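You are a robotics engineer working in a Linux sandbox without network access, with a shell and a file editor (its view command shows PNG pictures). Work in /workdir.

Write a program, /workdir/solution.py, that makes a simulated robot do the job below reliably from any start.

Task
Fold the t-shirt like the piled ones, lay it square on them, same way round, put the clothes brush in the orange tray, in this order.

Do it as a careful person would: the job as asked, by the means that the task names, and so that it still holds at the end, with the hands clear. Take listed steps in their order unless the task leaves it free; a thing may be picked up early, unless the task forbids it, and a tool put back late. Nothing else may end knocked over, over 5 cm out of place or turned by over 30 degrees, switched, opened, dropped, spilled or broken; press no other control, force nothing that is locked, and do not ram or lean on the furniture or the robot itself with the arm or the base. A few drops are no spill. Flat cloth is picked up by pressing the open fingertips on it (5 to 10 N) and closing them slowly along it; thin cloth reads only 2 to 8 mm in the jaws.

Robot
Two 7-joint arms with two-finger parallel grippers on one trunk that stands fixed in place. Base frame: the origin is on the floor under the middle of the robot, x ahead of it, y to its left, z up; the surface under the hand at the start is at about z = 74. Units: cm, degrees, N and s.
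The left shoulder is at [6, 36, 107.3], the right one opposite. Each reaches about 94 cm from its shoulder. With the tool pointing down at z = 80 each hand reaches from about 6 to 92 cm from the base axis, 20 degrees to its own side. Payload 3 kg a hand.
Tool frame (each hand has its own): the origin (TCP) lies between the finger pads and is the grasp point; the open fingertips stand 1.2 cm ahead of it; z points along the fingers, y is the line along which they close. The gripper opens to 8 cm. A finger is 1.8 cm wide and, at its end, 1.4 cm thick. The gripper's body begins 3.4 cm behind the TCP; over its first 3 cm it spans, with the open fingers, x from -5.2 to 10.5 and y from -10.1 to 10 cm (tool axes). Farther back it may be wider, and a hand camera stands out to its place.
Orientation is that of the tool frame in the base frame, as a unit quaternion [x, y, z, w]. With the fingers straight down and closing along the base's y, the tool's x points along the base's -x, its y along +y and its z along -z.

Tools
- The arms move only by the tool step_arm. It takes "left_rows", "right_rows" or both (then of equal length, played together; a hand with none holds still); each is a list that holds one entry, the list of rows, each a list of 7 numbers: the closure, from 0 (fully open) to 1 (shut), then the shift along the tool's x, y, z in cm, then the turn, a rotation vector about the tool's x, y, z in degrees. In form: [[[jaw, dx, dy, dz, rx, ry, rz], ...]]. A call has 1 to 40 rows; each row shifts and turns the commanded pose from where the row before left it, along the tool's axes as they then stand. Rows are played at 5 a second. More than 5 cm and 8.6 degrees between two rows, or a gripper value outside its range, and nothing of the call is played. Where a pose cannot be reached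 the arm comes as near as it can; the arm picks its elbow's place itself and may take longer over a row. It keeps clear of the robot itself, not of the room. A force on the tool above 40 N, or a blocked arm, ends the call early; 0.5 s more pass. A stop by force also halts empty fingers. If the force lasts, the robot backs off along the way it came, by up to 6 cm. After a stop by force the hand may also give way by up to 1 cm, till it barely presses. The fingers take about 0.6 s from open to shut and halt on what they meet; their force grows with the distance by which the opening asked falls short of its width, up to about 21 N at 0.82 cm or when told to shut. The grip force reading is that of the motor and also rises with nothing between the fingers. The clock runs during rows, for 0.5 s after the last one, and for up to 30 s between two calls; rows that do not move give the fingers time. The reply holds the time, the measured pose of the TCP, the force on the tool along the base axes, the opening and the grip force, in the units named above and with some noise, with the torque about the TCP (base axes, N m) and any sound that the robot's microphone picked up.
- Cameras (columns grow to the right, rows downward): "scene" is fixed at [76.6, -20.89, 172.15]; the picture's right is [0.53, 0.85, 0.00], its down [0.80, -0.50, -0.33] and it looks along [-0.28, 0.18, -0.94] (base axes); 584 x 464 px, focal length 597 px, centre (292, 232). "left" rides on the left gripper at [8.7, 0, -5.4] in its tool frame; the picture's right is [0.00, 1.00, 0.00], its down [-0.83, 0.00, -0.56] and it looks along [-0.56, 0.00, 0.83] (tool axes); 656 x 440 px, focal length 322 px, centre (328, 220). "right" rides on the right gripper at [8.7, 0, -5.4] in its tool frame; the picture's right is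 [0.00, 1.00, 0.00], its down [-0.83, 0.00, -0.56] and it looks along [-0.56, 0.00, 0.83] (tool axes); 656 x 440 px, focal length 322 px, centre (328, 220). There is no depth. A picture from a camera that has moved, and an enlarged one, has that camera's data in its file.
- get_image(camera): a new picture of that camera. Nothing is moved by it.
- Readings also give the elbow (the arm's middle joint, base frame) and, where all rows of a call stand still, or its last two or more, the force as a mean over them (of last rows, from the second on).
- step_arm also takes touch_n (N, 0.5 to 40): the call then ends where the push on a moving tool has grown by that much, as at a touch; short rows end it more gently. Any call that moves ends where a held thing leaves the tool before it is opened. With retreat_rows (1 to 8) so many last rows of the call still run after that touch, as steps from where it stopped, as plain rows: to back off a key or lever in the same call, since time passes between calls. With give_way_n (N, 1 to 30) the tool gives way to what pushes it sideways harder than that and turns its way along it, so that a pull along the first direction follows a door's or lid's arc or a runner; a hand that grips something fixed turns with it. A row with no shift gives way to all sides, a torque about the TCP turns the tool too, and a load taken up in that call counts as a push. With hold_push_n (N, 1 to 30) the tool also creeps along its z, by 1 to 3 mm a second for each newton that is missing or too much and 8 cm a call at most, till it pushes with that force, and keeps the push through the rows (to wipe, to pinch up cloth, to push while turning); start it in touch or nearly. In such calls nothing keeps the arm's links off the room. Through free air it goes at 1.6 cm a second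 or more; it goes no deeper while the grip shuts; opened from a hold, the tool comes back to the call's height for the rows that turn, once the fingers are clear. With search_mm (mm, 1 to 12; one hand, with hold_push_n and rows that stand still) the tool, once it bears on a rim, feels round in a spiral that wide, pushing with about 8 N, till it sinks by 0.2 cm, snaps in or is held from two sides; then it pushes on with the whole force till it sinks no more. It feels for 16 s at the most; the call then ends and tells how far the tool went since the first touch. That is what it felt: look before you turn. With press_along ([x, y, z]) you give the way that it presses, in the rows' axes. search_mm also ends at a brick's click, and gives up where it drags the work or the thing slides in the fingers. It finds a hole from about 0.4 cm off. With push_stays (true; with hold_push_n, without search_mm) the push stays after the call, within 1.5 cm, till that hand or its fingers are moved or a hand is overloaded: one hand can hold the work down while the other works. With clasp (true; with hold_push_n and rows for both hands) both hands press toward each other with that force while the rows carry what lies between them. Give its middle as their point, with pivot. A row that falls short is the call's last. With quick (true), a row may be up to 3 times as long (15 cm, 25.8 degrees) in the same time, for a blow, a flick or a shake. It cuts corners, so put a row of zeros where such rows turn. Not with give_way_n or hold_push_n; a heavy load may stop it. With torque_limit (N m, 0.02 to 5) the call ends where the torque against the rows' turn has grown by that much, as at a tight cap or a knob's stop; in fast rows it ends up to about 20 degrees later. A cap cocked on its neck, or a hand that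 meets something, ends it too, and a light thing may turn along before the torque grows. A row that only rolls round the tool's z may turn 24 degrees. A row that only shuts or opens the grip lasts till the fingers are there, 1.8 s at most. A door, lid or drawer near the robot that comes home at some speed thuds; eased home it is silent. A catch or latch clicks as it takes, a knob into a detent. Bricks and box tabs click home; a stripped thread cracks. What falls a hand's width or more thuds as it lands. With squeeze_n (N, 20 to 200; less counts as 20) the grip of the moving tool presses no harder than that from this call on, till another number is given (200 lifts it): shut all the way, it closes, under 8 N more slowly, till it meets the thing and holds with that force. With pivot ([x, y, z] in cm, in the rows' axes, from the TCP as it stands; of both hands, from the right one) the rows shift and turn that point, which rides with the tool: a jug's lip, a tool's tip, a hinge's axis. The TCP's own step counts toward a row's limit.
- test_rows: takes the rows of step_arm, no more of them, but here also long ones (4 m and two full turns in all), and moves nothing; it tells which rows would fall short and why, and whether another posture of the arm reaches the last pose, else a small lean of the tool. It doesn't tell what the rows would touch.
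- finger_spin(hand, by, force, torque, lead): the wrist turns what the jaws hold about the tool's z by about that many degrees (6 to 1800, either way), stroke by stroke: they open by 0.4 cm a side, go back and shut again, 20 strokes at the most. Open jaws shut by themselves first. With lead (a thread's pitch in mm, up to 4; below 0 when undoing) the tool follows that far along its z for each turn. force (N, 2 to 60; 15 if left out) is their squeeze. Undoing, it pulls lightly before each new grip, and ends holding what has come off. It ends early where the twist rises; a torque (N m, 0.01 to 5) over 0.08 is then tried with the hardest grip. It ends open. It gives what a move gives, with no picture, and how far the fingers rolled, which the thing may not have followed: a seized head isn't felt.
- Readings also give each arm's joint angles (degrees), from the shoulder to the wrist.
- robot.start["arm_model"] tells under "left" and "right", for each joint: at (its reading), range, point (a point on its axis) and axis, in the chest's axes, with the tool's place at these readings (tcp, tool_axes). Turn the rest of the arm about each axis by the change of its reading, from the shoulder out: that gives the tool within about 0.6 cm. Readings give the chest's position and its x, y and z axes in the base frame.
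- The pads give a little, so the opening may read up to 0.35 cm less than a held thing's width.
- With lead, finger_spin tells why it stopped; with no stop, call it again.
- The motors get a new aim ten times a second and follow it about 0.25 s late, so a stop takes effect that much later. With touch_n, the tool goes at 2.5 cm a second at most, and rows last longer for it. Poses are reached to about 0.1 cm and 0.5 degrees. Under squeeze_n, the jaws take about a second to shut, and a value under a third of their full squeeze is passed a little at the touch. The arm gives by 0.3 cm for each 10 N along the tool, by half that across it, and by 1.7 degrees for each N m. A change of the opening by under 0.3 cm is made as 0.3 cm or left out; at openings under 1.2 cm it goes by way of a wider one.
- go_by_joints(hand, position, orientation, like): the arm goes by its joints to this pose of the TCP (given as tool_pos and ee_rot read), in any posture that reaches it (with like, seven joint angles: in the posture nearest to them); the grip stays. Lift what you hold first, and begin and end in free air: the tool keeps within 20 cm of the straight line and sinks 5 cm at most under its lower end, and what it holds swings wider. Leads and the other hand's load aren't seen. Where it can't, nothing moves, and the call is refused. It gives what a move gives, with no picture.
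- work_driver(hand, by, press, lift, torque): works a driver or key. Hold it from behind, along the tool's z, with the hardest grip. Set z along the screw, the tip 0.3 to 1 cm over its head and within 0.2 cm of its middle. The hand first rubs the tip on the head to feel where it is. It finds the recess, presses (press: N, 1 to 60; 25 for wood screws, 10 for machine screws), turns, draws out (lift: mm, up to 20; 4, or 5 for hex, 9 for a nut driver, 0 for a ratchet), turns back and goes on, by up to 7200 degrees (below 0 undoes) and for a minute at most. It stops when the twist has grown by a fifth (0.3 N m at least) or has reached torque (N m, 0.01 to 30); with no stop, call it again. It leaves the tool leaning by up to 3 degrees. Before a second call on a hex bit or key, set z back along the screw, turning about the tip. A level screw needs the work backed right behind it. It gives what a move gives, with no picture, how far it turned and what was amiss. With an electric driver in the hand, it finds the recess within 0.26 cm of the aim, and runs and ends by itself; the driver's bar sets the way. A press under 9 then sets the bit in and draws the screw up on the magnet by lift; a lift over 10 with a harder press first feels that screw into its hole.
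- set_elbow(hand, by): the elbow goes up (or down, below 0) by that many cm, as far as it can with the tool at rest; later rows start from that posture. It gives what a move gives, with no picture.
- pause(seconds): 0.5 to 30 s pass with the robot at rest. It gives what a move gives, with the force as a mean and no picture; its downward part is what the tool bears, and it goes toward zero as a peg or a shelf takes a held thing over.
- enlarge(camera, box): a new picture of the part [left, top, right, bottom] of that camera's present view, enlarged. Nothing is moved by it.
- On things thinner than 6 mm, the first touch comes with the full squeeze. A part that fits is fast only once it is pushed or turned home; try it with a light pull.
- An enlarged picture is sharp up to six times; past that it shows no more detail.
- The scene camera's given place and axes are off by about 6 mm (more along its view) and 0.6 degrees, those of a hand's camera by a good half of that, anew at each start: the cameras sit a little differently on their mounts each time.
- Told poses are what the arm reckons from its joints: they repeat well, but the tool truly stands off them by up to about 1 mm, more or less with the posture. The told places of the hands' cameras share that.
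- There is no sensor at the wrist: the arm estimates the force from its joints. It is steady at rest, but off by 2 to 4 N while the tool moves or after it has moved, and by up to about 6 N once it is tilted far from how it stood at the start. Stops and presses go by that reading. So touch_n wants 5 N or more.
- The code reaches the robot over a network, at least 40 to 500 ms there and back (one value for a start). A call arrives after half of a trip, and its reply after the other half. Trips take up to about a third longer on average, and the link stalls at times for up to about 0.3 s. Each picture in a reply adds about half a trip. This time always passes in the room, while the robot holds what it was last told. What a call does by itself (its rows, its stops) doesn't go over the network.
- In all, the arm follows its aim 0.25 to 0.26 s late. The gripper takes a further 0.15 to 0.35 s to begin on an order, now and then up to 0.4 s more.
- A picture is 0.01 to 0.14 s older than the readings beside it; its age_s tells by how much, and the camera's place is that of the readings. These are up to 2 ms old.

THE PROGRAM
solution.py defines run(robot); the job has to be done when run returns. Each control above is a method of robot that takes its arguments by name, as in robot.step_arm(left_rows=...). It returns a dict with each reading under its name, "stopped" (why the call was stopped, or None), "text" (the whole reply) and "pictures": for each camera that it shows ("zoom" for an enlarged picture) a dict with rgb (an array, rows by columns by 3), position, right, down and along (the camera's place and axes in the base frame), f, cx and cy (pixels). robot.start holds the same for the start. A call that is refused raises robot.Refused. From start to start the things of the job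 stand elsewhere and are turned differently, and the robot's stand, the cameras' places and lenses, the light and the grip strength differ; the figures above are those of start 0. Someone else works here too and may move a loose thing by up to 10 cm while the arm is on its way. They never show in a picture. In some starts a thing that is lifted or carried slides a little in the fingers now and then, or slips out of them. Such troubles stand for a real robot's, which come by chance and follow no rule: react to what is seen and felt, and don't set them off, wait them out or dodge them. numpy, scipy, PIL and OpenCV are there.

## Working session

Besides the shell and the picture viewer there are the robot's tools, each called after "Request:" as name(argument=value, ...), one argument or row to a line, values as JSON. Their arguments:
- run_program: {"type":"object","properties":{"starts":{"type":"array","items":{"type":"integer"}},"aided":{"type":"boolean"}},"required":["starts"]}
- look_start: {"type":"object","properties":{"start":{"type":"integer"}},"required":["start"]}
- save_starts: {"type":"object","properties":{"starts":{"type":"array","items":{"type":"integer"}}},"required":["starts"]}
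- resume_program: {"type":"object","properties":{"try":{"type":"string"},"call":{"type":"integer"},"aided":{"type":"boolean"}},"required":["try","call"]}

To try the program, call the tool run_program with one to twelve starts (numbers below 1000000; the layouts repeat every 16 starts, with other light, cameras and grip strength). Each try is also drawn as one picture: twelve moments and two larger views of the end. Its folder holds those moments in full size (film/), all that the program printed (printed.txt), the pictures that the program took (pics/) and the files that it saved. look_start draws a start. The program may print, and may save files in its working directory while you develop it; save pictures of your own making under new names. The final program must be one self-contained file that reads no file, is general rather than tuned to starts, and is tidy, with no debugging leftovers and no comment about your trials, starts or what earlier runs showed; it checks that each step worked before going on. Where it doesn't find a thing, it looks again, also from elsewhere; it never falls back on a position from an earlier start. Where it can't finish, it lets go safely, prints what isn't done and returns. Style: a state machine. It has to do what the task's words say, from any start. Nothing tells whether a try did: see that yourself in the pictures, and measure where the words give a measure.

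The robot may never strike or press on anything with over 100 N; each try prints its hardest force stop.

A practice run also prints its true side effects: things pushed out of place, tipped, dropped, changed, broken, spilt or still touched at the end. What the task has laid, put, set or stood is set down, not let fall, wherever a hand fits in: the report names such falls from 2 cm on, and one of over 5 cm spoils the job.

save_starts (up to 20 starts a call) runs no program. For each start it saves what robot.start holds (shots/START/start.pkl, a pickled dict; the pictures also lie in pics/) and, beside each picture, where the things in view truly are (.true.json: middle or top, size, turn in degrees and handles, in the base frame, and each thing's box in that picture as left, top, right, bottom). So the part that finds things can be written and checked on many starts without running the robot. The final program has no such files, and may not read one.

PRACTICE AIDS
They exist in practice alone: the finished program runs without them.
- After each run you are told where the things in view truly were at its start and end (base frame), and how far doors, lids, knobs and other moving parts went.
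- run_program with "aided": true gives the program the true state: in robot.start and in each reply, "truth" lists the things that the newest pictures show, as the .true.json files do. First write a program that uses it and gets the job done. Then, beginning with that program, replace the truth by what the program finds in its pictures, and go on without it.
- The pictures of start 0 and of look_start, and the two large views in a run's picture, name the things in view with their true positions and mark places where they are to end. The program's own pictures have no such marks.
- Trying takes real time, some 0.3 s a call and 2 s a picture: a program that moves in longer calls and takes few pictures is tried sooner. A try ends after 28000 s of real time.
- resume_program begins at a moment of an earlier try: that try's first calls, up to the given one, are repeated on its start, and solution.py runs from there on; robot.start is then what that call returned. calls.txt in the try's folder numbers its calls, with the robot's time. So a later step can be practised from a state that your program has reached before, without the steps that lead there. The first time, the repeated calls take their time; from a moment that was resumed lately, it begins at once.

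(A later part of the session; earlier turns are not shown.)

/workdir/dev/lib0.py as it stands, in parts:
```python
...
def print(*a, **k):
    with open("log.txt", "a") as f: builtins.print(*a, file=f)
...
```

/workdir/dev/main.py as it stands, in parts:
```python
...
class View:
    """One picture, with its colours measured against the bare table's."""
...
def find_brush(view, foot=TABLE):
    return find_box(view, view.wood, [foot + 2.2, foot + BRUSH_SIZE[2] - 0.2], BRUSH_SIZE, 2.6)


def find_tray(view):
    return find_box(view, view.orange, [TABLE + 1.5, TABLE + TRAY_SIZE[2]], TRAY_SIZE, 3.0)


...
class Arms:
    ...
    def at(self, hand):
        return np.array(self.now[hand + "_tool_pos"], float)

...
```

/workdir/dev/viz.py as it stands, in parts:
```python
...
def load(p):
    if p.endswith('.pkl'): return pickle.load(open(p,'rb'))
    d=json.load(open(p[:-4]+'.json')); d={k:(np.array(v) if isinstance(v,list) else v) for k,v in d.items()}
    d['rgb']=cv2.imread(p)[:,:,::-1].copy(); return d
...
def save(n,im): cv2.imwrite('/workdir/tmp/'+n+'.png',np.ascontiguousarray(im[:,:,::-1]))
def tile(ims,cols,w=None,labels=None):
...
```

```bash
cd /workdir; sed -n 660,960p dev/main.py; cat dev/tail.py; cat dev/build.py
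```

```text
        ends = [spot(brush, end * BRUSH_SIZE[0] / 2, 0, 0) - tray.at for end in (1, -1)]
        if any(abs(end @ unit(tray.turn + 90 * k)) > TRAY_SIZE[k] / 2 for end in ends for k in (0, 1)):
            return self.stow_brush
        self.arms.rest("left")
        return self.done(STOW)

    # -- folding the shirt in half

    def grip_shoulders(self):
        arms = self.arms
        self.collar = self.locate_collar(level(self.collar.at + [4, 0, 0], TABLE))
        depth, across = SHOULDER_GRIP
        poses = {hand: within_reach(hand, spot(self.collar, depth, side * across, TABLE + 1.35),
                                    tool(self.collar.turn - side * 25))
                 for hand, side in zip(HANDS, (1, -1))}
        arms.set_opening(left=4.8, right=4.8)
        arms.must_move(**{hand: [(level(point, TABLE + 14), turn)] for hand, (point, turn) in poses.items()})
        for hand, (point, _) in poses.items():
            view = arms.picture(hand)
            seam = view.cloth_ends(level(point + 2 * unit(self.collar.turn), TABLE + 0.25), self.collar.turn + 180, 10)
            if abs(seam - (2 + depth - SEAM[-1, 0])) > 1.5:
                return self.start_over
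        arms.lower(**poses)
        by_force = {"hold_push_n": 8} if self.visits["start_over"] > 1 else {}
        arms.pinch(dict.fromkeys(HANDS, np.zeros(3)), **by_force)
        return self.fold_in_half if self.holds_cloth() else self.start_over

    def holds_cloth(self):
        return all(0.15 < self.arms.width(hand) < 2.2 for hand in HANDS)

    def start_over(self):
        self.let_go()
        return self.grip_shoulders

    def carry_shoulders(self, middles, step):
        across = np.array([0, SHOULDER_GRIP[1] - 0.3, 0])
        ways = {hand: [within_reach(hand, middle + side * across, tool(0)) for middle in np.array(middles, float)]
                for hand, side in zip(HANDS, (1, -1))}
        return self.arms.move(step, **ways) and self.holds_cloth()

    def fold_in_half(self):
        """Lift the shirt till it hangs, lay it down hem first going outward, and bring the shoulders back over it."""
        arms = self.arms
        x0, y0, _ = (arms.at("left") + arms.at("right")) / 2
        x, y, _ = self.landing.at
        depth = SHOULDER_GRIP[0]
        hanging = TABLE + SHIRT_LENGTH - depth + 0.5
        upright = TABLE + FOLDED_LENGTH - depth + 3.7
        hem, fold = x + HEM_LANDING, x + FOLDED_LENGTH + 0.3
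        lift = [(x0 + 1, y0, 90), (max(x0 + 3, 44), y0 + 0.27 * (y - y0), 115), (46, y0 + 0.62 * (y - y0), hanging + 2),
                (hem + 3, y, hanging + 5), (hem - 8, y, hanging + 5)]
        lay = [(hem - 6, y, hanging + 1), (hem + 3, y, hanging - 4), (hem + HEM_DRAG, y, hanging - 7.5),
               (fold + 2, y, upright), (fold, y, upright - 3), (fold - 9, y, upright - 10), (x + depth + 2, y, TABLE + 7)]
        if not self.carry_shoulders(lift, 4):
            return self.start_over
        arms.order("pause", seconds=0.6)
        return self.meet_hem if self.carry_shoulders(lay, 3) else self.start_over

    def meet_hem(self):
        """See where the hem came to lie, and set the shoulders down to match it."""
        arms, hems = self.arms, []
        for hand, side in zip(HANDS, (1, -1)):
            start = level(arms.at(hand) + [2, -2 * side, 0], TABLE + 0.25)
            hems.append(start[0] - arms.picture(hand).cloth_ends(start, 180, 14))
        x, y, _ = self.landing.at
        print("hems", np.round(hems - x, 1))
        x += np.clip(np.mean(hems) - HEM_DEPTH - x, -2.5, 2.5)
        self.landing = Place(np.array([x, y, 0]), 0.0)
        self.carry_shoulders([(x + SHOULDER_GRIP[0] - 2, y, TABLE + 3)], 3)
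        arms.grip(left=4, right=4)
        arms.rest(*HANDS)
        return self.check_half_fold

    def locate_half_fold(self):
        self.half = self.arms.search("left", "half-folded t-shirt", lambda view: find_half_fold(view, self.landing.at),
                                     spot(self.landing, 18, -7, TABLE))

    def check_half_fold(self):
        self.locate_half_fold()
        if abs(self.half.length - FOLDED_LENGTH) < 6:
            return self.fetch_pile
        self.collar = self.landing
        return self.start_over

    # -- moving the pile

    def locate_pile(self, around, within, **options):
        around = level(around, PILE_TOP)
        yaw = bearing_of(around - SHOULDER["right"])
        self.pile = self.arms.search("right", "pile", lambda view: find_pile(view, around, within, **options),
                                     around, yaw)

    def push_pile(self, toward, distance, swing):
        """Push the lowest shirt with the open fingertips, along an arc that leaves square to a side or an end.

        `toward` is the direction in the pile's own frame and `swing` the turn that the pile is to make on the way.
        """
        arms = self.arms
        lean = 25 if self.laid or toward == -90 else 15
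        clear = 4.0 if self.laid else 1.8
        depth = (FOLDED_WIDTH if toward % 180 else PILE_LENGTH) / 2
        swing = np.clip(swing, -1.4 * distance, 1.4 * distance)
        lever = np.clip(-400 * math.radians(swing) / distance, -7, 7)
        start = Place(self.pile.at, self.pile.turn + toward)

        def along_arc(share):
            return Place(start.at + share * distance * unit(start.turn + share * swing / 2), start.turn + share * swing)

        def contact(share, gap=0.0, height=0.0):
            place = along_arc(share)
            yaw = place.turn + (180 if toward == -90 else 0)
            nearer = math.copysign(1, (SHOULDER["right"] - place.at) @ unit(place.turn + 90))
            choices = [(by, lever) for by in range(lean, -9, -1)]
            choices += [(-8, lever + nearer * k) for k in range(1, 9) if toward % 180]
            for by, left in choices:
                cos, sin = math.cos(math.radians(by)), math.sin(math.radians(by))
                point = spot(place, -depth - gap - 0.9 * cos - 1.2 * max(sin, 0), left, TABLE + 1.7 + max(-by, 0) / 16)
                turn = tool(min(yaw, 205 + bearing_of(point - SHOULDER["right"])), by, place.turn)
                if arm_span("right", point, turn) < SPAN_MAX + 1.8:
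                    break
            return point + [0, 0, height], turn

        arms.rise("right")
        arms.must_move(right=[(arms.at("right"), tool(start.turn / 2 if toward == 180 else 0)),
                              contact(0, clear, 20), contact(0, clear, 7)])
        if arms.move(2, touch=12, right=[contact(0, clear)]):
            way = [contact(share) for share in np.linspace(0, 1, 9)]
            for _ in range(4):
                way = [pose for pose in way if (pose[0] - arms.at("right")) @ unit(start.turn + swing / 2) > 0]
                if not way or arms.move(1.6, right=way):
                    break
            if self.pile_home is None:
                self.pile_home = self.pile
                self.owe(RETURN_PILE, self.return_pile)
            self.pile = Place(along_arc(1).at, self.pile.turn + swing)
        away = -unit(start.turn + swing)
        arms.shift(1, right=[2 * away + [0, 0, 1.5]])
        arms.shift(right=[2 * away + [0, 0, 13]])
        arms.rest("right")

    def steer_pile(self, goal, play):
        """Push the pile sideways: half way along an S-curve to a far goal, or in one arc to a near one."""
        way, turn = goal.at - self.pile.at, self.pile.turn
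        toward = math.copysign(90, way[1])
        straight = wrap(bearing_of(way) - toward)
        if abs(way[1]) > 28:
            self.push_pile(toward, np.linalg.norm(way) / 2, 2 * straight - (turn + goal.turn) / 2 - turn)
        else:
            final = np.clip(2 * straight - turn, goal.turn - play, goal.turn + play)
            self.push_pile(toward, abs(way[1]) / math.cos(math.radians(turn + final) / 2), final - turn)

    def fetch_pile(self):
        """Slide the pile to where both arms reach over it, just clear of the shirt's sleeve."""
        if self.pile is None:
            self.locate_pile([54, -76], 20)
        else:
            self.locate_pile(self.pile.at, 22)
        x, y, _ = self.pile.at
        station = Place(np.array([np.clip(x, *STATION_X), self.landing.at[1] - 45.5, 0]), STATION_TURN)
        sideways, swing = station.at[1] - y, station.turn - self.pile.turn
        if sideways > 2:
            self.steer_pile(station, 2)
        elif x > STATION_X[1] + 2:
            self.push_pile(180, x - station.at[0], swing)
        elif sideways < -3.5 or abs(swing) > 7:
            self.push_pile(-90, 12 - sideways, swing / 2)
        else:
            self.arms.rest("right")
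            return self.grip_side
        return self.fetch_pile

    def return_pile(self):
        self.locate_pile(self.pile.at, 22, top=PILE_TOP + 1.2, least=0.4)
        miss = self.pile_home.at - self.pile.at
        ahead, left = miss @ unit(self.pile.turn), miss @ unit(self.pile.turn + 90)
        if np.linalg.norm(miss) < 2.6:
            self.arms.rest("right")
            return self.done(RETURN_PILE)
        if abs(left) > min(abs(ahead), 4):
            self.steer_pile(self.pile_home, 4)
        else:
            self.push_pile(0 if ahead > 0 else 180, abs(ahead), 0)
        return self.return_pile

    # -- turning the sides under, on the pile

    def grip_side(self):
        """Pinch through all layers at both ends of the right side's fold line."""
        arms = self.arms
        self.locate_half_fold()
        line = bearing_of(self.half.fold_end - self.half.seam_end)
        inward = line + 38
        goal = level(self.half.seam_end + SEAM_GRIP[0] * unit(line), TABLE + 0.4)
        view = arms.picture("left")
        edge = max(view.cloth_ends(goal + a * unit(inward + 90), inward + 180, 9) for a in (-0.9, 0, 0.9))
        print("edge", round(edge, 1))
        self.slack = np.clip(edge - 5.2, -0.9, 0.7)
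        drift = (1.9 + self.slack) * unit(inward)
        poses = {"left": (level(self.half.fold_end - FOLD_GRIP[0] * unit(line), TABLE + 1.2), tool(line - 245, 3, line + 205)),
                 "right": (level(goal - drift, TABLE + 1.25), tool(inward - 90, 3, inward))}
        arms.set_opening(left=FOLD_GRIP[1], right=SEAM_GRIP[1])
        arms.must_move(left=[(np.array([55, 25, 105]), tool(-90)), (np.array([64, 15, 100]), tool(-235)),
                             (level(poses["left"][0], 88), poses["left"][1])],
                       right=[(np.array([46, -32, 104]), tool(-20)), (np.array([45, -25, 100]), tool(-45)),
                              (level(poses["right"][0], 88), poses["right"][1])])
        arms.lower(**poses)
        arms.pinch({"left": np.zeros(3), "right": drift})
        if self.holds_cloth():
            return self.lay_on_pile
        self.let_go()
        return self.grip_side

    def lay_on_pile(self):
        """Lift the shirt, turn it round, and sweep it to and fro so that both sides end up underneath."""
        arms, pile = self.arms, self.pile
        middle = (arms.at("left") + arms.at("right")) / 2
        half = apart(arms.at("left"), arms.at("right")) / 2 + STRETCH
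        line = bearing_of(arms.at("right") - arms.at("left")) % 360
        # The hanging shirt shears toward its folded end, the more so after a shallow pinch or with its top askew.
        shear = self.slack + self.half.askew
        along = apart(middle, self.half.fold_end) - self.half.length / 2 + 0.4 * shear
        skew = SKEW + 0.5 * shear
        print("shear", round(shear, 1))

        def carry(stations, step, tilt=0.0):
            ways = {hand: [] for hand in HANDS}
            for point, heading, *leans in stations:
                for hand, end, yaw, lean in zip(HANDS, (heading + 180, heading), (-65, 122), leans):
                    turn = leaning(end + 180, SPREAD) * tool(heading + yaw, lean, heading - 90)
                    lift = [0, 0, tilt / 2 if hand == "right" else -tilt / 2]
                    ways[hand].append(within_reach(hand, np.asarray(point) + half * unit(end) + lift, turn))
            arms.move(step, **ways)
            if arms.now["stopped"] or not self.holds_cloth():
                raise Trouble("the t-shirt could not be carried to the pile")

        sweep = [(spot(pile, along + ahead, across - FOLDED_WIDTH / 2, PILE_TOP + z), pile.turn + turn, *leans)
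                 for ahead, across, z, turn, *leans in SWEEP]
        carry([(level(middle, 80), line, 0, 0), (level(middle + [2, 4, 0], 92), 190, 0, 0), ((53, 5, 104), 205, 0, 0),
               ((55, 5, 122), 235, 0, 0), ((57, 3, 133), 270, 0, 0)], 3.5)
        carry([((56, -8, 133), 300, 10, 0)] + sweep[:2], 3, skew)
        arms.order("pause", seconds=1.5)
        carry(sweep[2:4], 2.5, skew)
        carry(sweep[4:], 2.5)
        arms.grip(left=3.5, right=3.5)
        self.laid = True
        arms.set_opening(left=7, right=7)
        back = {hand: arms.turn(hand).apply([0, 0, -6]) for hand in HANDS}
        arms.shift(1.5, **{hand: [back[hand], back[hand] + [0, 0, 6]] for hand in HANDS})
        arms.rest(*HANDS)
        return self.pat_flat

    def pat_flat(self):
        """Press the folds flat along both sides and the folded end."""
        arms, turn = self.arms, tool(self.pile.turn + 90)
        arms.set_opening(right=5.6)
        pats = [(11, 11), (0, 11), (-11, 11), (-12, 4), (-12, -4), (-11, -11), (0, -11), (11, -11)]
        for along, across in pats:
            above = spot(self.pile, along, across, PILE_TOP + 7.5), turn
            arms.move(4, right=[above, (level(above[0], PILE_TOP + 2.3), turn), (level(above[0], PILE_TOP + 2.2), turn), above])
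        return self.check_fold

    def check_fold(self):
        view = self.arms.look("right", level(self.pile.at, PILE_TOP), yaw=self.pile.turn)
        due = spot(self.pile, -4.9, 0, PILE_TOP + 1.5)
        mark = find_print(view, due)
        print("check", round(overhang(view, self.pile), 1), None if mark is None else (mark - due)[:2].round(1))
        if overhang(view, self.pile) < 2.5 and mark is not None and apart(mark, due) < 2.5:
            return self.done(FOLD)
        return self.wind_up()


def run(robot):
    Job(robot).work()


# ======== dev hooks
import pickle, time, builtins
T0 = time.time()
def log(*a):
    with open("log.txt", "a") as f: builtins.print(f"({time.time()-T0:.0f})", *a, file=f)
class Spy:
    def __init__(self, robot):
        self.r, self.start, self.Refused, self.n, self.state, self.calls = robot, robot.start, robot.Refused, 0, "", 0
    def __getattr__(self, name):
        def call(**kw):
            r = getattr(self.r, name)(**kw); self.calls += 1
            if name == "get_image":
                self.n += 1; d = dict(r["pictures"][kw["camera"]]); d["truth"] = r.get("truth")
                pickle.dump(d, open(f"snap_{self.n:02d}_{self.state}_{kw['camera']}.pkl", "wb"))
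            elif "left_tool_pos" in r:
                log(self.calls, name[:4], r["time_s"], *[f"{h[0]}:{[round(v,1) for v in r[h+'_tool_pos']]} F={r[h+'_force'][2]} w={r[h+'_grip_width']} j={[round(a) for a in r[h+'_joint angles']]}".replace(", ", ",") for h in HANDS])
                if r["stopped"]: log("   STOP", r["stopped"][:110])
                for l in r["text"].split("\n"):
                    if "out of reach" in l: log("   SHORT", l[:150])
            return r
        return call
def hook(name):
    f = getattr(Job, name)
    def g(self):
        spy = self.arms.robot; spy.state = name; log("==", name, "after call", spy.calls)
        if name in BEFORE: BEFORE[name](self)
        spy.state = name
        if name == STOP_AT: self.let_go(); self.undone = ["dev stop"]; return None
        return f(self)
    g.__name__ = name; setattr(Job, name, g)
def endshot(self, name, side=True):
    arms = self.arms; arms.robot.state = name
    arms.look("right", level(self.pile.at, PILE_TOP), yaw=self.pile.turn)
    if side:
        arms.robot.state = name + "side"
        arms.move(left=[(spot(self.pile, 0, 42, 100), tool(self.pile.turn - 90, 20)), (spot(self.pile, 0, 36, 90), tool(self.pile.turn - 90, 35))]); arms.picture("left"); arms.rest("left")
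def backshot(self):
    if self.laid and self.visits["return_tray"] == 1:
        self.arms.robot.state = "back"; self.arms.look("right", level(self.pile.at, PILE_TOP), yaw=bearing_of(self.pile.at - SHOULDER["right"])); self.arms.rest("right")
        log("final", self.pile.at[:2].round(1).tolist(), round(self.pile.turn, 1), "home", self.pile_home.at[:2].round(1).tolist(), round(self.pile_home.turn, 1))
BEFORE = {"return_tray": backshot, "pat_flat": lambda self: endshot(self, "laid", False), "check_fold": lambda self: endshot(self, "end"),
          "lay_on_pile": lambda self: log("half", round(self.half.length, 1), "pile", self.pile.at[:2].round(1).tolist(), round(self.pile.turn, 1))}
STOP_AT = None
for n in "survey clear_brush clear_tray return_tray grip_shoulders start_over fold_in_half meet_hem check_half_fold fetch_pile grip_side lay_on_pile pat_flat check_fold return_pile stow_brush check_brush".split(): hook(n)
_push = Job.push_pile
def push_logged(self, *a):
    log("push from", self.pile.at[:2].round(1).tolist(), round(self.pile.turn, 1), np.round(a, 1).tolist()); _push(self, *a)
Job.push_pile = push_logged
def which(robot):
    p = robot.start["pictures"]["scene"]["position"]
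    return min(CAMS, key=lambda k: np.linalg.norm(np.array(CAMS[k]) - p))
def variant(k): pass
def run(robot):
    variant(list(CAMS).index(which(robot)))
    Job(Spy(robot)).work()
import sys,pickle,os
starts=[int(x) for x in sys.argv[1].split(',')]
T={s:[round(float(v),2) for v in pickle.load(open(f'/workdir/shots/{s}/start.pkl','rb'))['pictures']['scene']['position']] for s in starts if os.path.exists(f'/workdir/shots/{s}/start.pkl')} or {0:[0,0,0]}
src=open('/workdir/dev/main.py').read()+open('/workdir/dev/tail.py').read()+f'CAMS = {T}\n'+''.join(open(f).read() for f in sys.argv[2:])
open('/workdir/solution.py','w').write(src); compile(src,'s','exec'); print('built',list(T))
```

```bash
cd /workdir; ls runs/071_start12; cat runs/071_start12/printed.txt | head -30; grep -n "==" runs/071_start12/log.txt | tail -30; cat dev/viz.py; cat dev/feat.py
```

```text
calls.txt
feat.json
film
film.png
log.txt
pics
printed.txt
snap_01_survey_right.pkl
snap_02_survey_right.pkl
snap_03_survey_left.pkl
snap_04_clear_brush_left.pkl
snap_05_clear_brush_left.pkl
snap_06_clear_brush_left.pkl
snap_07_clear_brush_left.pkl
snap_08_clear_brush_left.pkl
snap_09_clear_brush_left.pkl
snap_10_clear_tray_left.pkl
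snap_11_clear_tray_left.pkl
snap_12_grip_shoulders_right.pkl
snap_13_grip_shoulders_left.pkl
snap_14_grip_shoulders_right.pkl
snap_15_meet_hem_left.pkl
snap_16_meet_hem_right.pkl
snap_17_check_half_fold_left.pkl
snap_18_fetch_pile_right.pkl
snap_19_fetch_pile_right.pkl
snap_20_fetch_pile_right.pkl
snap_21_grip_side_left.pkl
snap_22_grip_side_left.pkl
snap_23_laid_right.pkl
snap_24_end_right.pkl
snap_25_endside_left.pkl
snap_26_check_fold_right.pkl
snap_27_return_pile_right.pkl
snap_28_return_pile_right.pkl
snap_29_return_pile_right.pkl
snap_30_back_right.pkl
snap_31_return_tray_left.pkl
snap_32_return_tray_left.pkl
snap_33_return_tray_left.pkl
snap_34_stow_brush_left.pkl
snap_35_stow_brush_left.pkl
snap_36_stow_brush_left.pkl
snap_37_stow_brush_left.pkl
snap_38_stow_brush_left.pkl
snap_39_check_brush_left.pkl
snap_40_stow_brush_left.pkl
snap_41_stow_brush_left.pkl
snap_42_stow_brush_left.pkl
snap_43_check_brush_left.pkl
snap_44_stow_brush_left.pkl
snap_45_stow_brush_left.pkl
snap_46_stow_brush_left.pkl
snap_47_check_brush_left.pkl
snap_48_stow_brush_left.pkl
snap_49_stow_brush_left.pkl
snap_50_stow_brush_left.pkl
snap_51_check_brush_left.pkl
snap_52_stow_brush_left.pkl
snap_53_stow_brush_left.pkl
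snap_54_stow_brush_left.pkl
snap_55_check_brush_left.pkl
snap_56_stow_brush_left.pkl
snap_57_stow_brush_left.pkl
snap_58_stow_brush_left.pkl
snap_59_stow_brush_left.pkl
snap_60_stow_brush_left.pkl
snap_61_stow_brush_left.pkl
snap_62_check_brush_left.pkl
solution.py
hems [7.1 6.1]
edge 5.4
shear 0.2
check 0.2 [ 0.9 -1.9]
The job is done.
20:(52) == clear_tray after call 24
26:(65) == clear_tray after call 30
29:(71) == grip_shoulders after call 33
35:(193) == fold_in_half after call 41
39:(442) == meet_hem after call 44
45:(557) == check_half_fold after call 51
47:(561) == fetch_pile after call 53
57:(595) == fetch_pile after call 62
67:(629) == fetch_pile after call 71
70:(636) == grip_side after call 74
76:(743) == lay_on_pile after call 81
88:(1125) == pat_flat after call 91
98:(1327) == check_fold after call 101
105:(1346) == return_pile after call 110
115:(1401) == return_pile after call 119
125:(1474) == return_pile after call 128
128:(1483) == return_tray after call 131
138:(1507) == return_tray after call 142
140:(1510) == stow_brush after call 144
152:(1537) == check_brush after call 159
154:(1541) == stow_brush after call 161
163:(1559) == check_brush after call 172
165:(1562) == stow_brush after call 174
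174:(1581) == check_brush after call 185
176:(1586) == stow_brush after call 187
185:(1605) == check_brush after call 198
187:(1609) == stow_brush after call 200
196:(1624) == check_brush after call 211
198:(1627) == stow_brush after call 213
211:(1653) == check_brush after call 230
import pickle, glob, sys, json, numpy as np, cv2
def load(p):
    if p.endswith('.pkl'): return pickle.load(open(p,'rb'))
    d=json.load(open(p[:-4]+'.json')); d={k:(np.array(v) if isinstance(v,list) else v) for k,v in d.items()}
    d['rgb']=cv2.imread(p)[:,:,::-1].copy(); return d
def proj(pic,P):
    d=np.asarray(P,float)-pic['position']
    z=d@pic['along']; z=np.where(z>1e-3,z,1e-3)
    return np.stack([pic['cx']+pic['f']*(d@pic['right'])/z, pic['cy']+pic['f']*(d@pic['down'])/z],-1)
def ortho(pic,z,xr,yr,s=6,grid=True):
    # picture up = +x, picture left = +y
    xs=np.arange(xr[1],xr[0],-1/s); ys=np.arange(yr[1],yr[0],-1/s)
    X,Y=np.meshgrid(xs,ys,indexing='ij')
    uv=(proj(pic,np.stack([X,Y,np.full_like(X,z)],-1))-0.5).astype(np.float32)
    im=cv2.remap(pic['rgb'],uv[...,0],uv[...,1],cv2.INTER_CUBIC)
    if grid:
        o=im.copy()
        for x in range(int(np.ceil(xr[0]/10))*10,int(xr[1])+1,10):
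            r=int(round((xr[1]-x)*s)); cv2.line(o,(0,r),(im.shape[1],r),(0,255,255),1)
        for y in range(int(np.ceil(yr[0]/10))*10,int(yr[1])+1,10):
            c=int(round((yr[1]-y)*s)); cv2.line(o,(c,0),(c,im.shape[0]),(0,255,255),1)
        im=cv2.addWeighted(im,.75,o,.25,0)
        for x in range(int(np.ceil(xr[0]/10))*10,int(xr[1])+1,10): cv2.putText(im,str(x),(0,int((xr[1]-x)*s)+4),0,.38,(255,0,0),1)
        for y in range(int(np.ceil(yr[0]/10))*10,int(yr[1])+1,10): cv2.putText(im,str(y),(int((yr[1]-y)*s)-10,10),0,.38,(255,0,0),1)
    return im
def save(n,im): cv2.imwrite('/workdir/tmp/'+n+'.png',np.ascontiguousarray(im[:,:,::-1]))
def tile(ims,cols,w=None,labels=None):
    if w: ims=[cv2.resize(i,(w,int(i.shape[0]*w/i.shape[1])),interpolation=cv2.INTER_AREA) for i in ims]
    H=max(i.shape[0] for i in ims); W=max(i.shape[1] for i in ims)
    rows=(len(ims)+cols-1)//cols
    out=np.zeros((rows*H,cols*W,3),np.uint8)
    for k,i in enumerate(ims):
        r,c=divmod(k,cols); out[r*H:r*H+i.shape[0],c*W:c*W+i.shape[1]]=i
        if labels: cv2.putText(out,str(labels[k]),(c*W+18,r*H+28),0,.55,(255,255,0),2)
    return out
from viz import *
import main as M, re, os
def pr(view, around):
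    c=M.find_print(view,around)
    if c is None: return None,0
    x, y = np.meshgrid(c[0]+np.arange(-9, 9, 0.1), c[1]+np.arange(-9, 9, 0.1))
    g=view.footprint(view.light[...,1],x,y,[around[2]]); w=np.clip(g-np.median(g)-0.2,0,0.3)*(np.hypot(x-c[0],y-c[1])<8.8)
    best=max(np.arange(-15,15,0.5),key=lambda a:(np.histogram(((x-c[0])*np.cos(np.radians(a))+(y-c[1])*np.sin(np.radians(a))).ravel(),np.arange(-12,12,.4),weights=w.ravel())[0]**2).sum())
    return c,best
def feats(d):
    cache=d+'/feat.json'
    if os.path.exists(cache): return json.load(open(cache))
    L=open(d+'/log.txt').read(); m=re.findall(r'half (\S+) pile \[(\S+), (\S+)\] (\S+)',L)
    f=sorted(glob.glob(d+'/snap_*_end_right.pkl'))
    if not m or not f: return None
    Lh,px,py,pt=map(float,m[-1]); pile=M.Place(np.array([px,py,0]),pt)
    lines=L.split('\n'); k=max(i for i,l in enumerate(lines) if '== lay_on_pile' in l)
    P=lambda l:[np.array(eval(x)) for x in re.findall(r'[lr]:(\[[^]]*\])',l)]
    j=max(i for i,l in enumerate(lines) if '== grip_side' in l)
    b=[l for l in lines[j:k] if ' l:[' in l]; l1,r1=P(b[-1]); l0,r0=P([l for l in b if P(l)[1][2]<76][0])
    gs=sorted(glob.glob(d+'/snap_*grip_side_left.pkl')); g=load(gs[-1]); t=([t for t in g.get('truth') or [] if t['name']=='purple t-shirt']+[None])[0]
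    gv=M.View(g); c0,a0=pr(gv,np.array([r1[0]+14.5,r1[1]+12.6,74.9])); C=c0-[22.5,0,0]
    e=load(f[-1]); due=M.spot(pile,-4.9,0,81.4); v=M.View(e); c,a=pr(v,due); te=([t for t in e.get('truth') or [] if t['name']=='purple t-shirt']+[None])[0]
    rel=lambda p:np.array([(np.array(p)-pile.at)@M.unit(pt),(np.array(p)-pile.at)@M.unit(pt+90)])
    ex=lambda sd:[11+v.cloth_ends(M.spot(pile,al,sd*11,81.3),pt+sd*90,10) for al in np.arange(-15,13.1,1)]
    le,ri=ex(1),ex(-1); fo=[12+v.cloth_ends(M.spot(pile,-12,ac,81.3),pt+180,12) for ac in range(-12,13)]; co=[12+v.cloth_ends(M.spot(pile,12,ac,80.3),pt,12) for ac in range(-13,14)]
    line=M.bearing_of(l1-r1); inner=r0+4*M.unit(line+38)-C
    seam=lambda y:8-gv.cloth_ends(M.level(C+[8,y,0],74.4),180,10)
    F=dict(L=Lh,drift=np.linalg.norm((r1-r0)[:2]),Mx=inner[0],My=inner[1],Rx=(r1-C)[0],Ry=(r1-C)[1],Lx=(l1-C)[0],Ly=(l1-C)[1],a0=a0,seamR=seam(-15),seamL=seam(15),
      px=rel(c)[0]+4.9,py=rel(c)[1],tilt=a-pt,le=np.median(le),leM=max(le),ri=np.median(ri),riM=max(ri),fo=np.median(fo),foR=max(fo[:9]),foL=max(fo[-9:]),foM=max(fo),co=max(co),pt=pt,X=px)
    fx=lambda y:29+gv.cloth_ends(M.level(C+[29,y,0],75.2),0,14)
    sd=lambda x,sg:15+gv.cloth_ends(M.level(C+[x,15*sg,0],74.8),90*sg,16)
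    F.update(fA=fx(-13),fM=fx(0),fB=fx(13),fBB=fx(20),cre=fx(13)+fx(18)-fx(-13)-fx(-8),sA=sd(Lh-3.5,-1),sB=sd(Lh-3.5,1),line=line)
    if t and te: F.update(hemR=t['own_corners'][0][0]-C[0],hemL=t['own_corners'][1][0]-C[0],slvB=rel(te['own_corners'][2])[0],hemB=rel(te['own_corners'][1])[0],mid=rel(te['centre'])[0],midy=rel(te['centre'])[1],top=te['top_z'],neck=rel(te['neck'])[0],necky=rel(te['neck'])[1],
        slv0R=t['own_corners'][3][0]-C[0],slv0L=t['own_corners'][2][0]-C[0])
    F={k:round(float(x),2) for k,x in F.items()}; json.dump(F,open(cache,'w')); return F
def table(runs):
    R={}
    for r in runs.split(','):
        for d in sorted(glob.glob(f'/workdir/runs/{int(r):03d}_*'),key=lambda d:int(d.split('start')[-1])):
            F=feats(d)
            if F:
                k=re.findall(r'skew (\S+)',open(d+'/log.txt').read()); F['skew']=float(k[-1]) if k else 0.0; F['rot']=F['seamL']-F['seamR']; F['shear']=float(np.clip(F['rot'],-1.5,1.5)+(9.6-F['Mx'])/0.79); F['edge']=float((re.findall(r'edge (\S+)',open(d+'/printed.txt').read()) or ['nan'])[-1])
            if F: R[d[14:].replace('start','')]=F
    return R
if __name__=='__main__':
    R=table(sys.argv[1]); keys=sys.argv[2].split(',')
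    print(' '*9,*[k.rjust(5) for k in keys])
    for n,F in R.items(): print(n.ljust(9),*[f"{F.get(k,float('nan')):5.1f}" for k in keys])
    print('mean'.ljust(9),*[f"{np.nanmean([F.get(k,np.nan) for F in R.values()]):5.1f}" for k in keys])
    print('sd'.ljust(9),*[f"{np.nanstd([F.get(k,np.nan) for F in R.values()]):5.1f}" for k in keys])
```

```bash
cd /workdir/dev; python3 -c "
from viz import *
import main as M
fs=sorted(glob.glob('/workdir/runs/071_start12/snap_*.pkl'))[33:]
fs=fs[:12]+fs[-6:]
ims=[];lab=[]
for f in fs:
    p=load(f); v=M.View(p); b=M.find_brush(v); t=M.find_tray(v)
    tr=[(x['name'],np.round(x.get('centre',x.get('middle',[0]*3)),1).tolist(),x.get('turn_deg',x.get('turn'))) for x in p.get('truth') or [] if 'brush' in x['name']]
    print(f[-26:], b and (b.at.round(1),round(b.turn)), t and (t.at.round(1),round(t.turn)), tr)
    ims.append(p['rgb']); lab.append(f.split('snap_')[1][:8])
save('a',tile(ims,6,300,lab))
"; sed -n 140,214p ../runs/071_start12/log.txt | cut -c1-110
```

```text
nap_34_stow_brush_left.pkl (array([70.8, 27.8,  0. ]), -90) (array([67.1,  9.5,  0. ]), -90) [('clothes brush', [71.1, 28.0, 75.8], None)]
nap_35_stow_brush_left.pkl (array([70.9, 27.5,  0. ]), -90) (array([67.1,  9.3,  0. ]), -90) [('clothes brush', [71.1, 28.0, 75.8], None)]
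nap_36_stow_brush_left.pkl (array([70.9, 28.1,  0. ]), -90) None [('clothes brush', [71.1, 28.0, 75.8], None)]
nap_37_stow_brush_left.pkl None None [('clothes brush', [70.8, 28.0, 75.8], None)]
nap_38_stow_brush_left.pkl None None [('clothes brush', [70.8, 28.0, 80.6], None)]
ap_39_check_brush_left.pkl (array([70.3, 23.9,  0. ]), -90) (array([67. ,  9.3,  0. ]), -90) [('clothes brush', [70.2, 23.3, 76.7], None)]
nap_40_stow_brush_left.pkl (array([70.2, 23.7,  0. ]), -90) (array([67.1,  9.1,  0. ]), -90) [('clothes brush', [70.2, 23.3, 76.7], None)]
nap_41_stow_brush_left.pkl (array([70.3, 23.4,  0. ]), -90) (array([67.1,  9. ,  0. ]), -90) [('clothes brush', [70.2, 23.3, 76.7], None)]
nap_42_stow_brush_left.pkl (array([70. , 22.7,  0. ]), 86) (array([66.8,  9.1,  0. ]), -90) [('clothes brush', [70.2, 23.3, 76.7], None)]
ap_43_check_brush_left.pkl (array([70.1, 24. ,  0. ]), -90) (array([67.1,  9.2,  0. ]), -90) [('clothes brush', [70.0, 23.3, 76.7], None)]
nap_44_stow_brush_left.pkl (array([70.1, 23.7,  0. ]), -86) (array([67.1,  9.1,  0. ]), -90) [('clothes brush', [70.0, 23.3, 76.7], None)]
nap_45_stow_brush_left.pkl (array([70. , 23.2,  0. ]), -90) (array([67. ,  8.8,  0. ]), -90) [('clothes brush', [70.0, 23.3, 76.7], None)]
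nap_57_stow_brush_left.pkl (array([69.2, 23.9,  0. ]), -90) (array([67. ,  8.8,  0. ]), -90) [('clothes brush', [69.4, 24.3, 75.8], None)]
nap_58_stow_brush_left.pkl (array([69.2, 24.4,  0. ]), -90) (array([67. ,  8.9,  0. ]), -90) [('clothes brush', [69.4, 24.3, 75.8], None)]
nap_59_stow_brush_left.pkl None None [('clothes brush', [69.2, 24.3, 75.8], None)]
nap_60_stow_brush_left.pkl None None [('clothes brush', [69.2, 24.4, 80.6], None)]
nap_61_stow_brush_left.pkl None None [('clothes brush', [67.1, 9.1, 80.6], None)]
ap_62_check_brush_left.pkl (array([67.1,  8.8,  0. ]), -90) (array([67.,  9.,  0.]), -90) [('clothes brush', [67.1, 9.1, 76.2], None)]
(1510) == stow_brush after call 144
(1511) 145 step 303.1 l:[61.8,9.5,119.4] F=1.4 w=7.96 j=[14,17,12,76,0,95,26] r:[46.0,-40.0,106.0] F=1.5 w=8.0
(1514) 147 step 304.9 l:[67.4,27.6,119.0] F=-0.5 w=7.96 j=[3,20,6,72,0,99,8] r:[46.0,-40.0,106.0] F=0.9 w=8.0 
(1519) 149 step 308.9 l:[71.0,27.6,85.9] F=-0.3 w=6.79 j=[-6,35,15,103,-13,44,-75] r:[46.0,-40.0,106.0] F=0.8 
(1521) 151 step 310.4 l:[70.9,28.1,81.0] F=0.7 w=6.79 j=[-6,40,14,102,-14,39,-74] r:[46.0,-40.0,106.0] F=0.8 w
(1524) 152 step 313.1 l:[70.9,28.1,76.2] F=1.0 w=6.79 j=[-5,46,12,101,-15,35,-74] r:[46.0,-40.0,106.0] F=0.7 w
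(1527) 153 step 314.9 l:[70.9,28.1,76.3] F=1.0 w=3.74 j=[-5,46,12,101,-15,35,-74] r:[46.0,-40.0,106.0] F=0.7 w
(1530) 155 step 316.4 l:[70.8,28.1,81.0] F=1.1 w=3.74 j=[-6,40,14,103,-14,39,-74] r:[46.0,-40.0,106.0] F=0.7 w
(1533) 157 step 318.1 l:[68.5,16.1,81.1] F=0.1 w=1.95 j=[4,40,15,102,-15,40,-62] r:[46.0,-40.0,106.0] F=0.9 w=
(1533)    STOP stopped in row 4 (left hand): the held thing left the tool; the commanded pose is now the measu
(1535) 158 step 319.7 l:[68.5,16.1,81.1] F=0.4 w=5.81 j=[4,40,15,102,-15,40,-62] r:[46.0,-40.0,106.0] F=0.7 w=
(1537) 159 step 321.2 l:[68.5,16.1,98.0] F=-0.2 w=5.81 j=[1,25,19,100,-10,57,-66] r:[46.0,-40.0,106.0] F=0.6 w
(1537) == check_brush after call 159
(1539) 160 step 324.2 l:[67.5,9.4,102.9] F=-0.2 w=8.0 j=[16,31,8,79,0,81,23] r:[46.0,-40.0,106.0] F=0.4 w=8.0 
(1541) == stow_brush after call 161
(1542) 162 step 326.1 l:[61.9,9.5,119.3] F=0.2 w=8.0 j=[17,17,9,76,1,95,26] r:[46.0,-40.0,106.0] F=0.6 w=8.0 j
(1544) 164 step 327.5 l:[65.0,16.1,119.0] F=0.8 w=8.0 j=[12,20,7,72,1,98,19] r:[46.0,-40.0,106.0] F=0.4 w=8.0 
(1549) 166 step 331.3 l:[70.4,23.4,86.0] F=2.0 w=6.79 j=[0,35,12,102,-10,44,-73] r:[46.0,-40.0,106.0] F=0.6 w=
(1551) 168 step 332.8 l:[70.0,22.7,81.0] F=0.4 w=6.79 j=[2,40,11,102,-11,39,-71] r:[46.0,-40.0,106.0] F=0.6 w=
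(1554) 169 step 335.4 l:[70.0,22.7,76.2] F=0.7 w=6.79 j=[2,45,10,101,-12,35,-71] r:[46.0,-40.0,106.0] F=0.5 w=
(1556) 170 step 336.9 l:[70.0,22.7,76.2] F=0.8 w=3.16 j=[2,45,10,101,-12,35,-71] r:[46.0,-40.0,106.0] F=0.5 w=
(1557) 171 step 338.2 l:[70.0,22.7,76.2] F=0.8 w=5.77 j=[2,45,10,101,-12,35,-71] r:[46.0,-40.0,106.0] F=0.5 w=
(1559) 172 step 340.0 l:[70.0,22.6,98.0] F=0.5 w=5.77 j=[-2,24,15,100,-7,56,-74] r:[46.0,-40.0,106.0] F=0.6 w=
(1559) == check_brush after call 172
(1561) 173 step 342.9 l:[67.5,9.1,102.9] F=0.4 w=7.96 j=[18,32,6,78,2,82,23] r:[46.0,-40.0,106.0] F=0.3 w=8.0 
(1562) == stow_brush after call 174
(1564) 175 step 344.9 l:[61.8,9.1,119.3] F=-0.4 w=7.96 j=[19,17,7,76,2,94,26] r:[46.0,-40.0,106.0] F=0.8 w=8.0
(1566) 177 step 346.5 l:[66.5,22.6,119.0] F=-0.9 w=7.96 j=[10,20,2,72,2,99,12] r:[46.0,-40.0,106.0] F=0.8 w=8.
(1570) 179 step 350.3 l:[70.1,23.1,86.0] F=0.6 w=6.75 j=[2,34,10,103,-8,44,-73] r:[46.0,-40.0,106.0] F=1.2 w=8
(1573) 181 step 351.7 l:[69.8,22.7,80.9] F=1.0 w=6.75 j=[3,39,10,103,-10,39,-72] r:[46.0,-40.0,106.0] F=1.3 w=
(1576) 182 step 354.3 l:[69.8,22.6,76.2] F=1.2 w=6.75 j=[5,45,8,101,-9,34,-72] r:[46.0,-40.0,106.0] F=1.2 w=8.
(1578) 183 step 355.8 l:[69.8,22.5,76.2] F=1.2 w=3.16 j=[5,45,8,101,-10,34,-72] r:[46.0,-40.0,106.0] F=1.2 w=8
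(1579) 184 step 357.1 l:[69.8,22.5,76.2] F=1.2 w=5.77 j=[5,45,8,101,-10,34,-72] r:[46.0,-40.0,106.0] F=1.2 w=8
(1581) 185 step 358.8 l:[69.8,22.5,98.0] F=-0.8 w=5.77 j=[2,23,12,101,-5,56,-74] r:[46.0,-40.0,106.0] F=1.0 w=
(1581) == check_brush after call 185
(1584) 186 step 361.8 l:[67.5,9.1,103.0] F=-0.8 w=7.96 j=[20,31,3,78,3,81,22] r:[46.0,-40.0,106.0] F=1.1 w=8.0
(1586) == stow_brush after call 187
(1587) 188 step 363.7 l:[61.8,9.1,119.3] F=-0.3 w=7.96 j=[21,18,4,76,2,95,25] r:[46.0,-40.0,106.0] F=0.7 w=8.0
(1590) 190 step 365.3 l:[66.4,22.5,119.0] F=0.1 w=7.96 j=[12,20,0,72,2,99,12] r:[46.0,-40.0,106.0] F=0.6 w=8.0
(1594) 192 step 369.1 l:[70.0,23.4,86.1] F=1.3 w=6.75 j=[5,33,6,104,-5,43,-75] r:[46.0,-40.0,106.0] F=0.2 w=8.
(1597) 194 step 370.6 l:[69.4,22.8,81.0] F=0.8 w=6.75 j=[6,38,6,104,-6,38,-74] r:[46.0,-40.0,106.0] F=0.3 w=8.
(1599) 195 step 373.2 l:[69.5,22.8,76.1] F=0.7 w=6.75 j=[6,44,5,102,-7,34,-74] r:[46.0,-40.0,106.0] F=0.1 w=8.
(1601) 196 step 374.9 l:[69.5,22.8,76.1] F=0.7 w=3.16 j=[6,44,5,102,-7,34,-74] r:[46.0,-40.0,106.0] F=0.1 w=8.
(1603) 197 step 376.1 l:[69.5,22.8,76.1] F=0.7 w=5.77 j=[6,44,5,102,-7,34,-74] r:[46.0,-40.0,106.0] F=0.1 w=8.
(1605) 198 step 377.8 l:[69.5,22.9,98.0] F=0.7 w=5.77 j=[4,22,9,102,-4,56,-76] r:[46.0,-40.0,106.0] F=0.2 w=8.
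(1605) == check_brush after call 198
(1608) 199 step 380.8 l:[67.5,9.2,103.0] F=-1.2 w=7.96 j=[22,31,1,78,4,82,22] r:[46.0,-40.0,106.0] F=0.1 w=8.0
(1609) == stow_brush after call 200
(1610) 201 step 382.7 l:[61.9,9.2,119.3] F=-0.2 w=7.96 j=[23,17,2,76,3,94,24] r:[46.0,-40.0,106.0] F=0.3 w=8.0
(1613) 203 step 385.1 l:[66.0,22.7,119.1] F=0.4 w=7.96 j=[14,19,-3,74,3,98,11] r:[46.0,-40.0,106.0] F=0.3 w=8.
(1616) 205 step 389.7 l:[69.6,23.2,86.0] F=-1.0 w=6.75 j=[7,33,4,104,-3,43,-76] r:[46.0,-40.0,106.0] F=0.2 w=8
(1618) 207 step 391.1 l:[69.3,22.9,81.0] F=0.8 w=6.75 j=[8,38,4,105,-4,37,-76] r:[46.0,-40.0,106.0] F=0.4 w=8.
(1620) 208 step 393.7 l:[69.3,22.8,76.2] F=1.3 w=6.75 j=[8,44,4,103,-5,34,-75] r:[46.0,-40.0,106.0] F=0.3 w=8.
(1622) 209 step 395.9 l:[69.3,22.8,76.2] F=1.3 w=3.16 j=[8,44,4,103,-5,34,-75] r:[46.0,-40.0,106.0] F=0.3 w=8.
(1623) 210 step 397.4 l:[69.3,22.8,76.2] F=1.4 w=5.77 j=[8,44,4,103,-5,34,-75] r:[46.0,-40.0,106.0] F=0.3 w=8.
(1624) 211 step 399.2 l:[69.3,22.7,98.0] F=0.2 w=5.77 j=[6,22,7,102,-3,56,-76] r:[46.0,-40.0,106.0] F=0.6 w=8.
(1624) == check_brush after call 211
(1626) 212 step 402.2 l:[67.3,9.1,102.8] F=-0.1 w=7.96 j=[25,31,-4,79,6,81,20] r:[46.0,-40.0,106.0] F=1.1 w=8.
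(1627) == stow_brush after call 213
(1628) 214 step 404.1 l:[61.7,9.1,119.3] F=-0.4 w=7.96 j=[27,17,-3,76,5,95,24] r:[46.0,-40.0,106.0] F=1.5 w=8.
(1631) 216 step 406.6 l:[65.8,22.6,119.0] F=0.1 w=7.96 j=[17,18,-7,74,4,98,11] r:[46.0,-40.0,106.0] F=1.2 w=8.
(1636) 218 step 411.2 l:[69.3,24.0,86.1] F=0.0 w=6.75 j=[10,32,1,106,-1,42,-79] r:[46.0,-40.0,106.0] F=1.3 w=8
(1638) 220 step 412.8 l:[69.2,24.5,81.0] F=0.6 w=6.75 j=[10,37,1,106,-1,37,-79] r:[46.0,-40.0,106.0] F=1.3 w=8
(1640) 221 step 415.4 l:[69.2,24.4,76.2] F=0.8 w=6.75 j=[9,43,1,104,-1,33,-79] r:[46.0,-40.0,106.0] F=1.3 w=8.
(1641) 222 step 417.4 l:[69.2,24.4,76.2] F=0.5 w=3.74 j=[9,43,1,104,-1,33,-79] r:[46.0,-40.0,106.0] F=1.3 w=8.
(1643) 224 step 418.8 l:[69.2,24.5,81.0] F=-1.0 w=3.74 j=[9,37,2,106,-2,37,-79] r:[46.0,-40.0,106.0] F=1.7 w=8
(1646) 226 step 420.8 l:[67.1,9.2,81.0] F=0.5 w=3.74 j=[22,41,2,99,-2,40,-65] r:[46.0,-40.0,106.0] F=1.4 w=8.0
(1650) 228 step 423.9 l:[67.1,9.1,76.6] F=1.3 w=3.74 j=[22,46,2,98,-2,36,-65] r:[46.0,-40.0,106.0] F=1.5 w=8.0
(1650)    STOP stopped in row 5 (left hand): the force on the tool changed by as much as was asked; the comman
(1652) 229 step 425.2 l:[67.1,9.1,76.6] F=1.5 w=5.73 j=[22,46,2,98,-2,36,-65] r:[46.0,-40.0,106.0] F=1.4 w=8.0
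(1653) 230 step 426.9 l:[67.1,9.2,97.9] F=-0.8 w=5.73 j=[20,26,4,97,-2,58,-65] r:[46.0,-40.0,106.0] F=1.3 w=8.
(1653) == check_brush after call 230
(1655) 231 step 429.9 l:[67.5,9.1,103.0] F=-0.9 w=7.96 j=[28,32,-7,78,8,82,20] r:[46.0,-40.0,106.0] F=1.3 w=8.
(1658) 233 go_b 433.1 l:[46.0,36.0,106.1] F=0.5 w=7.96 j=[0,-25,0,146,0,59,0] r:[46.0,-40.0,106.0] F=1.2 w=8.0
```

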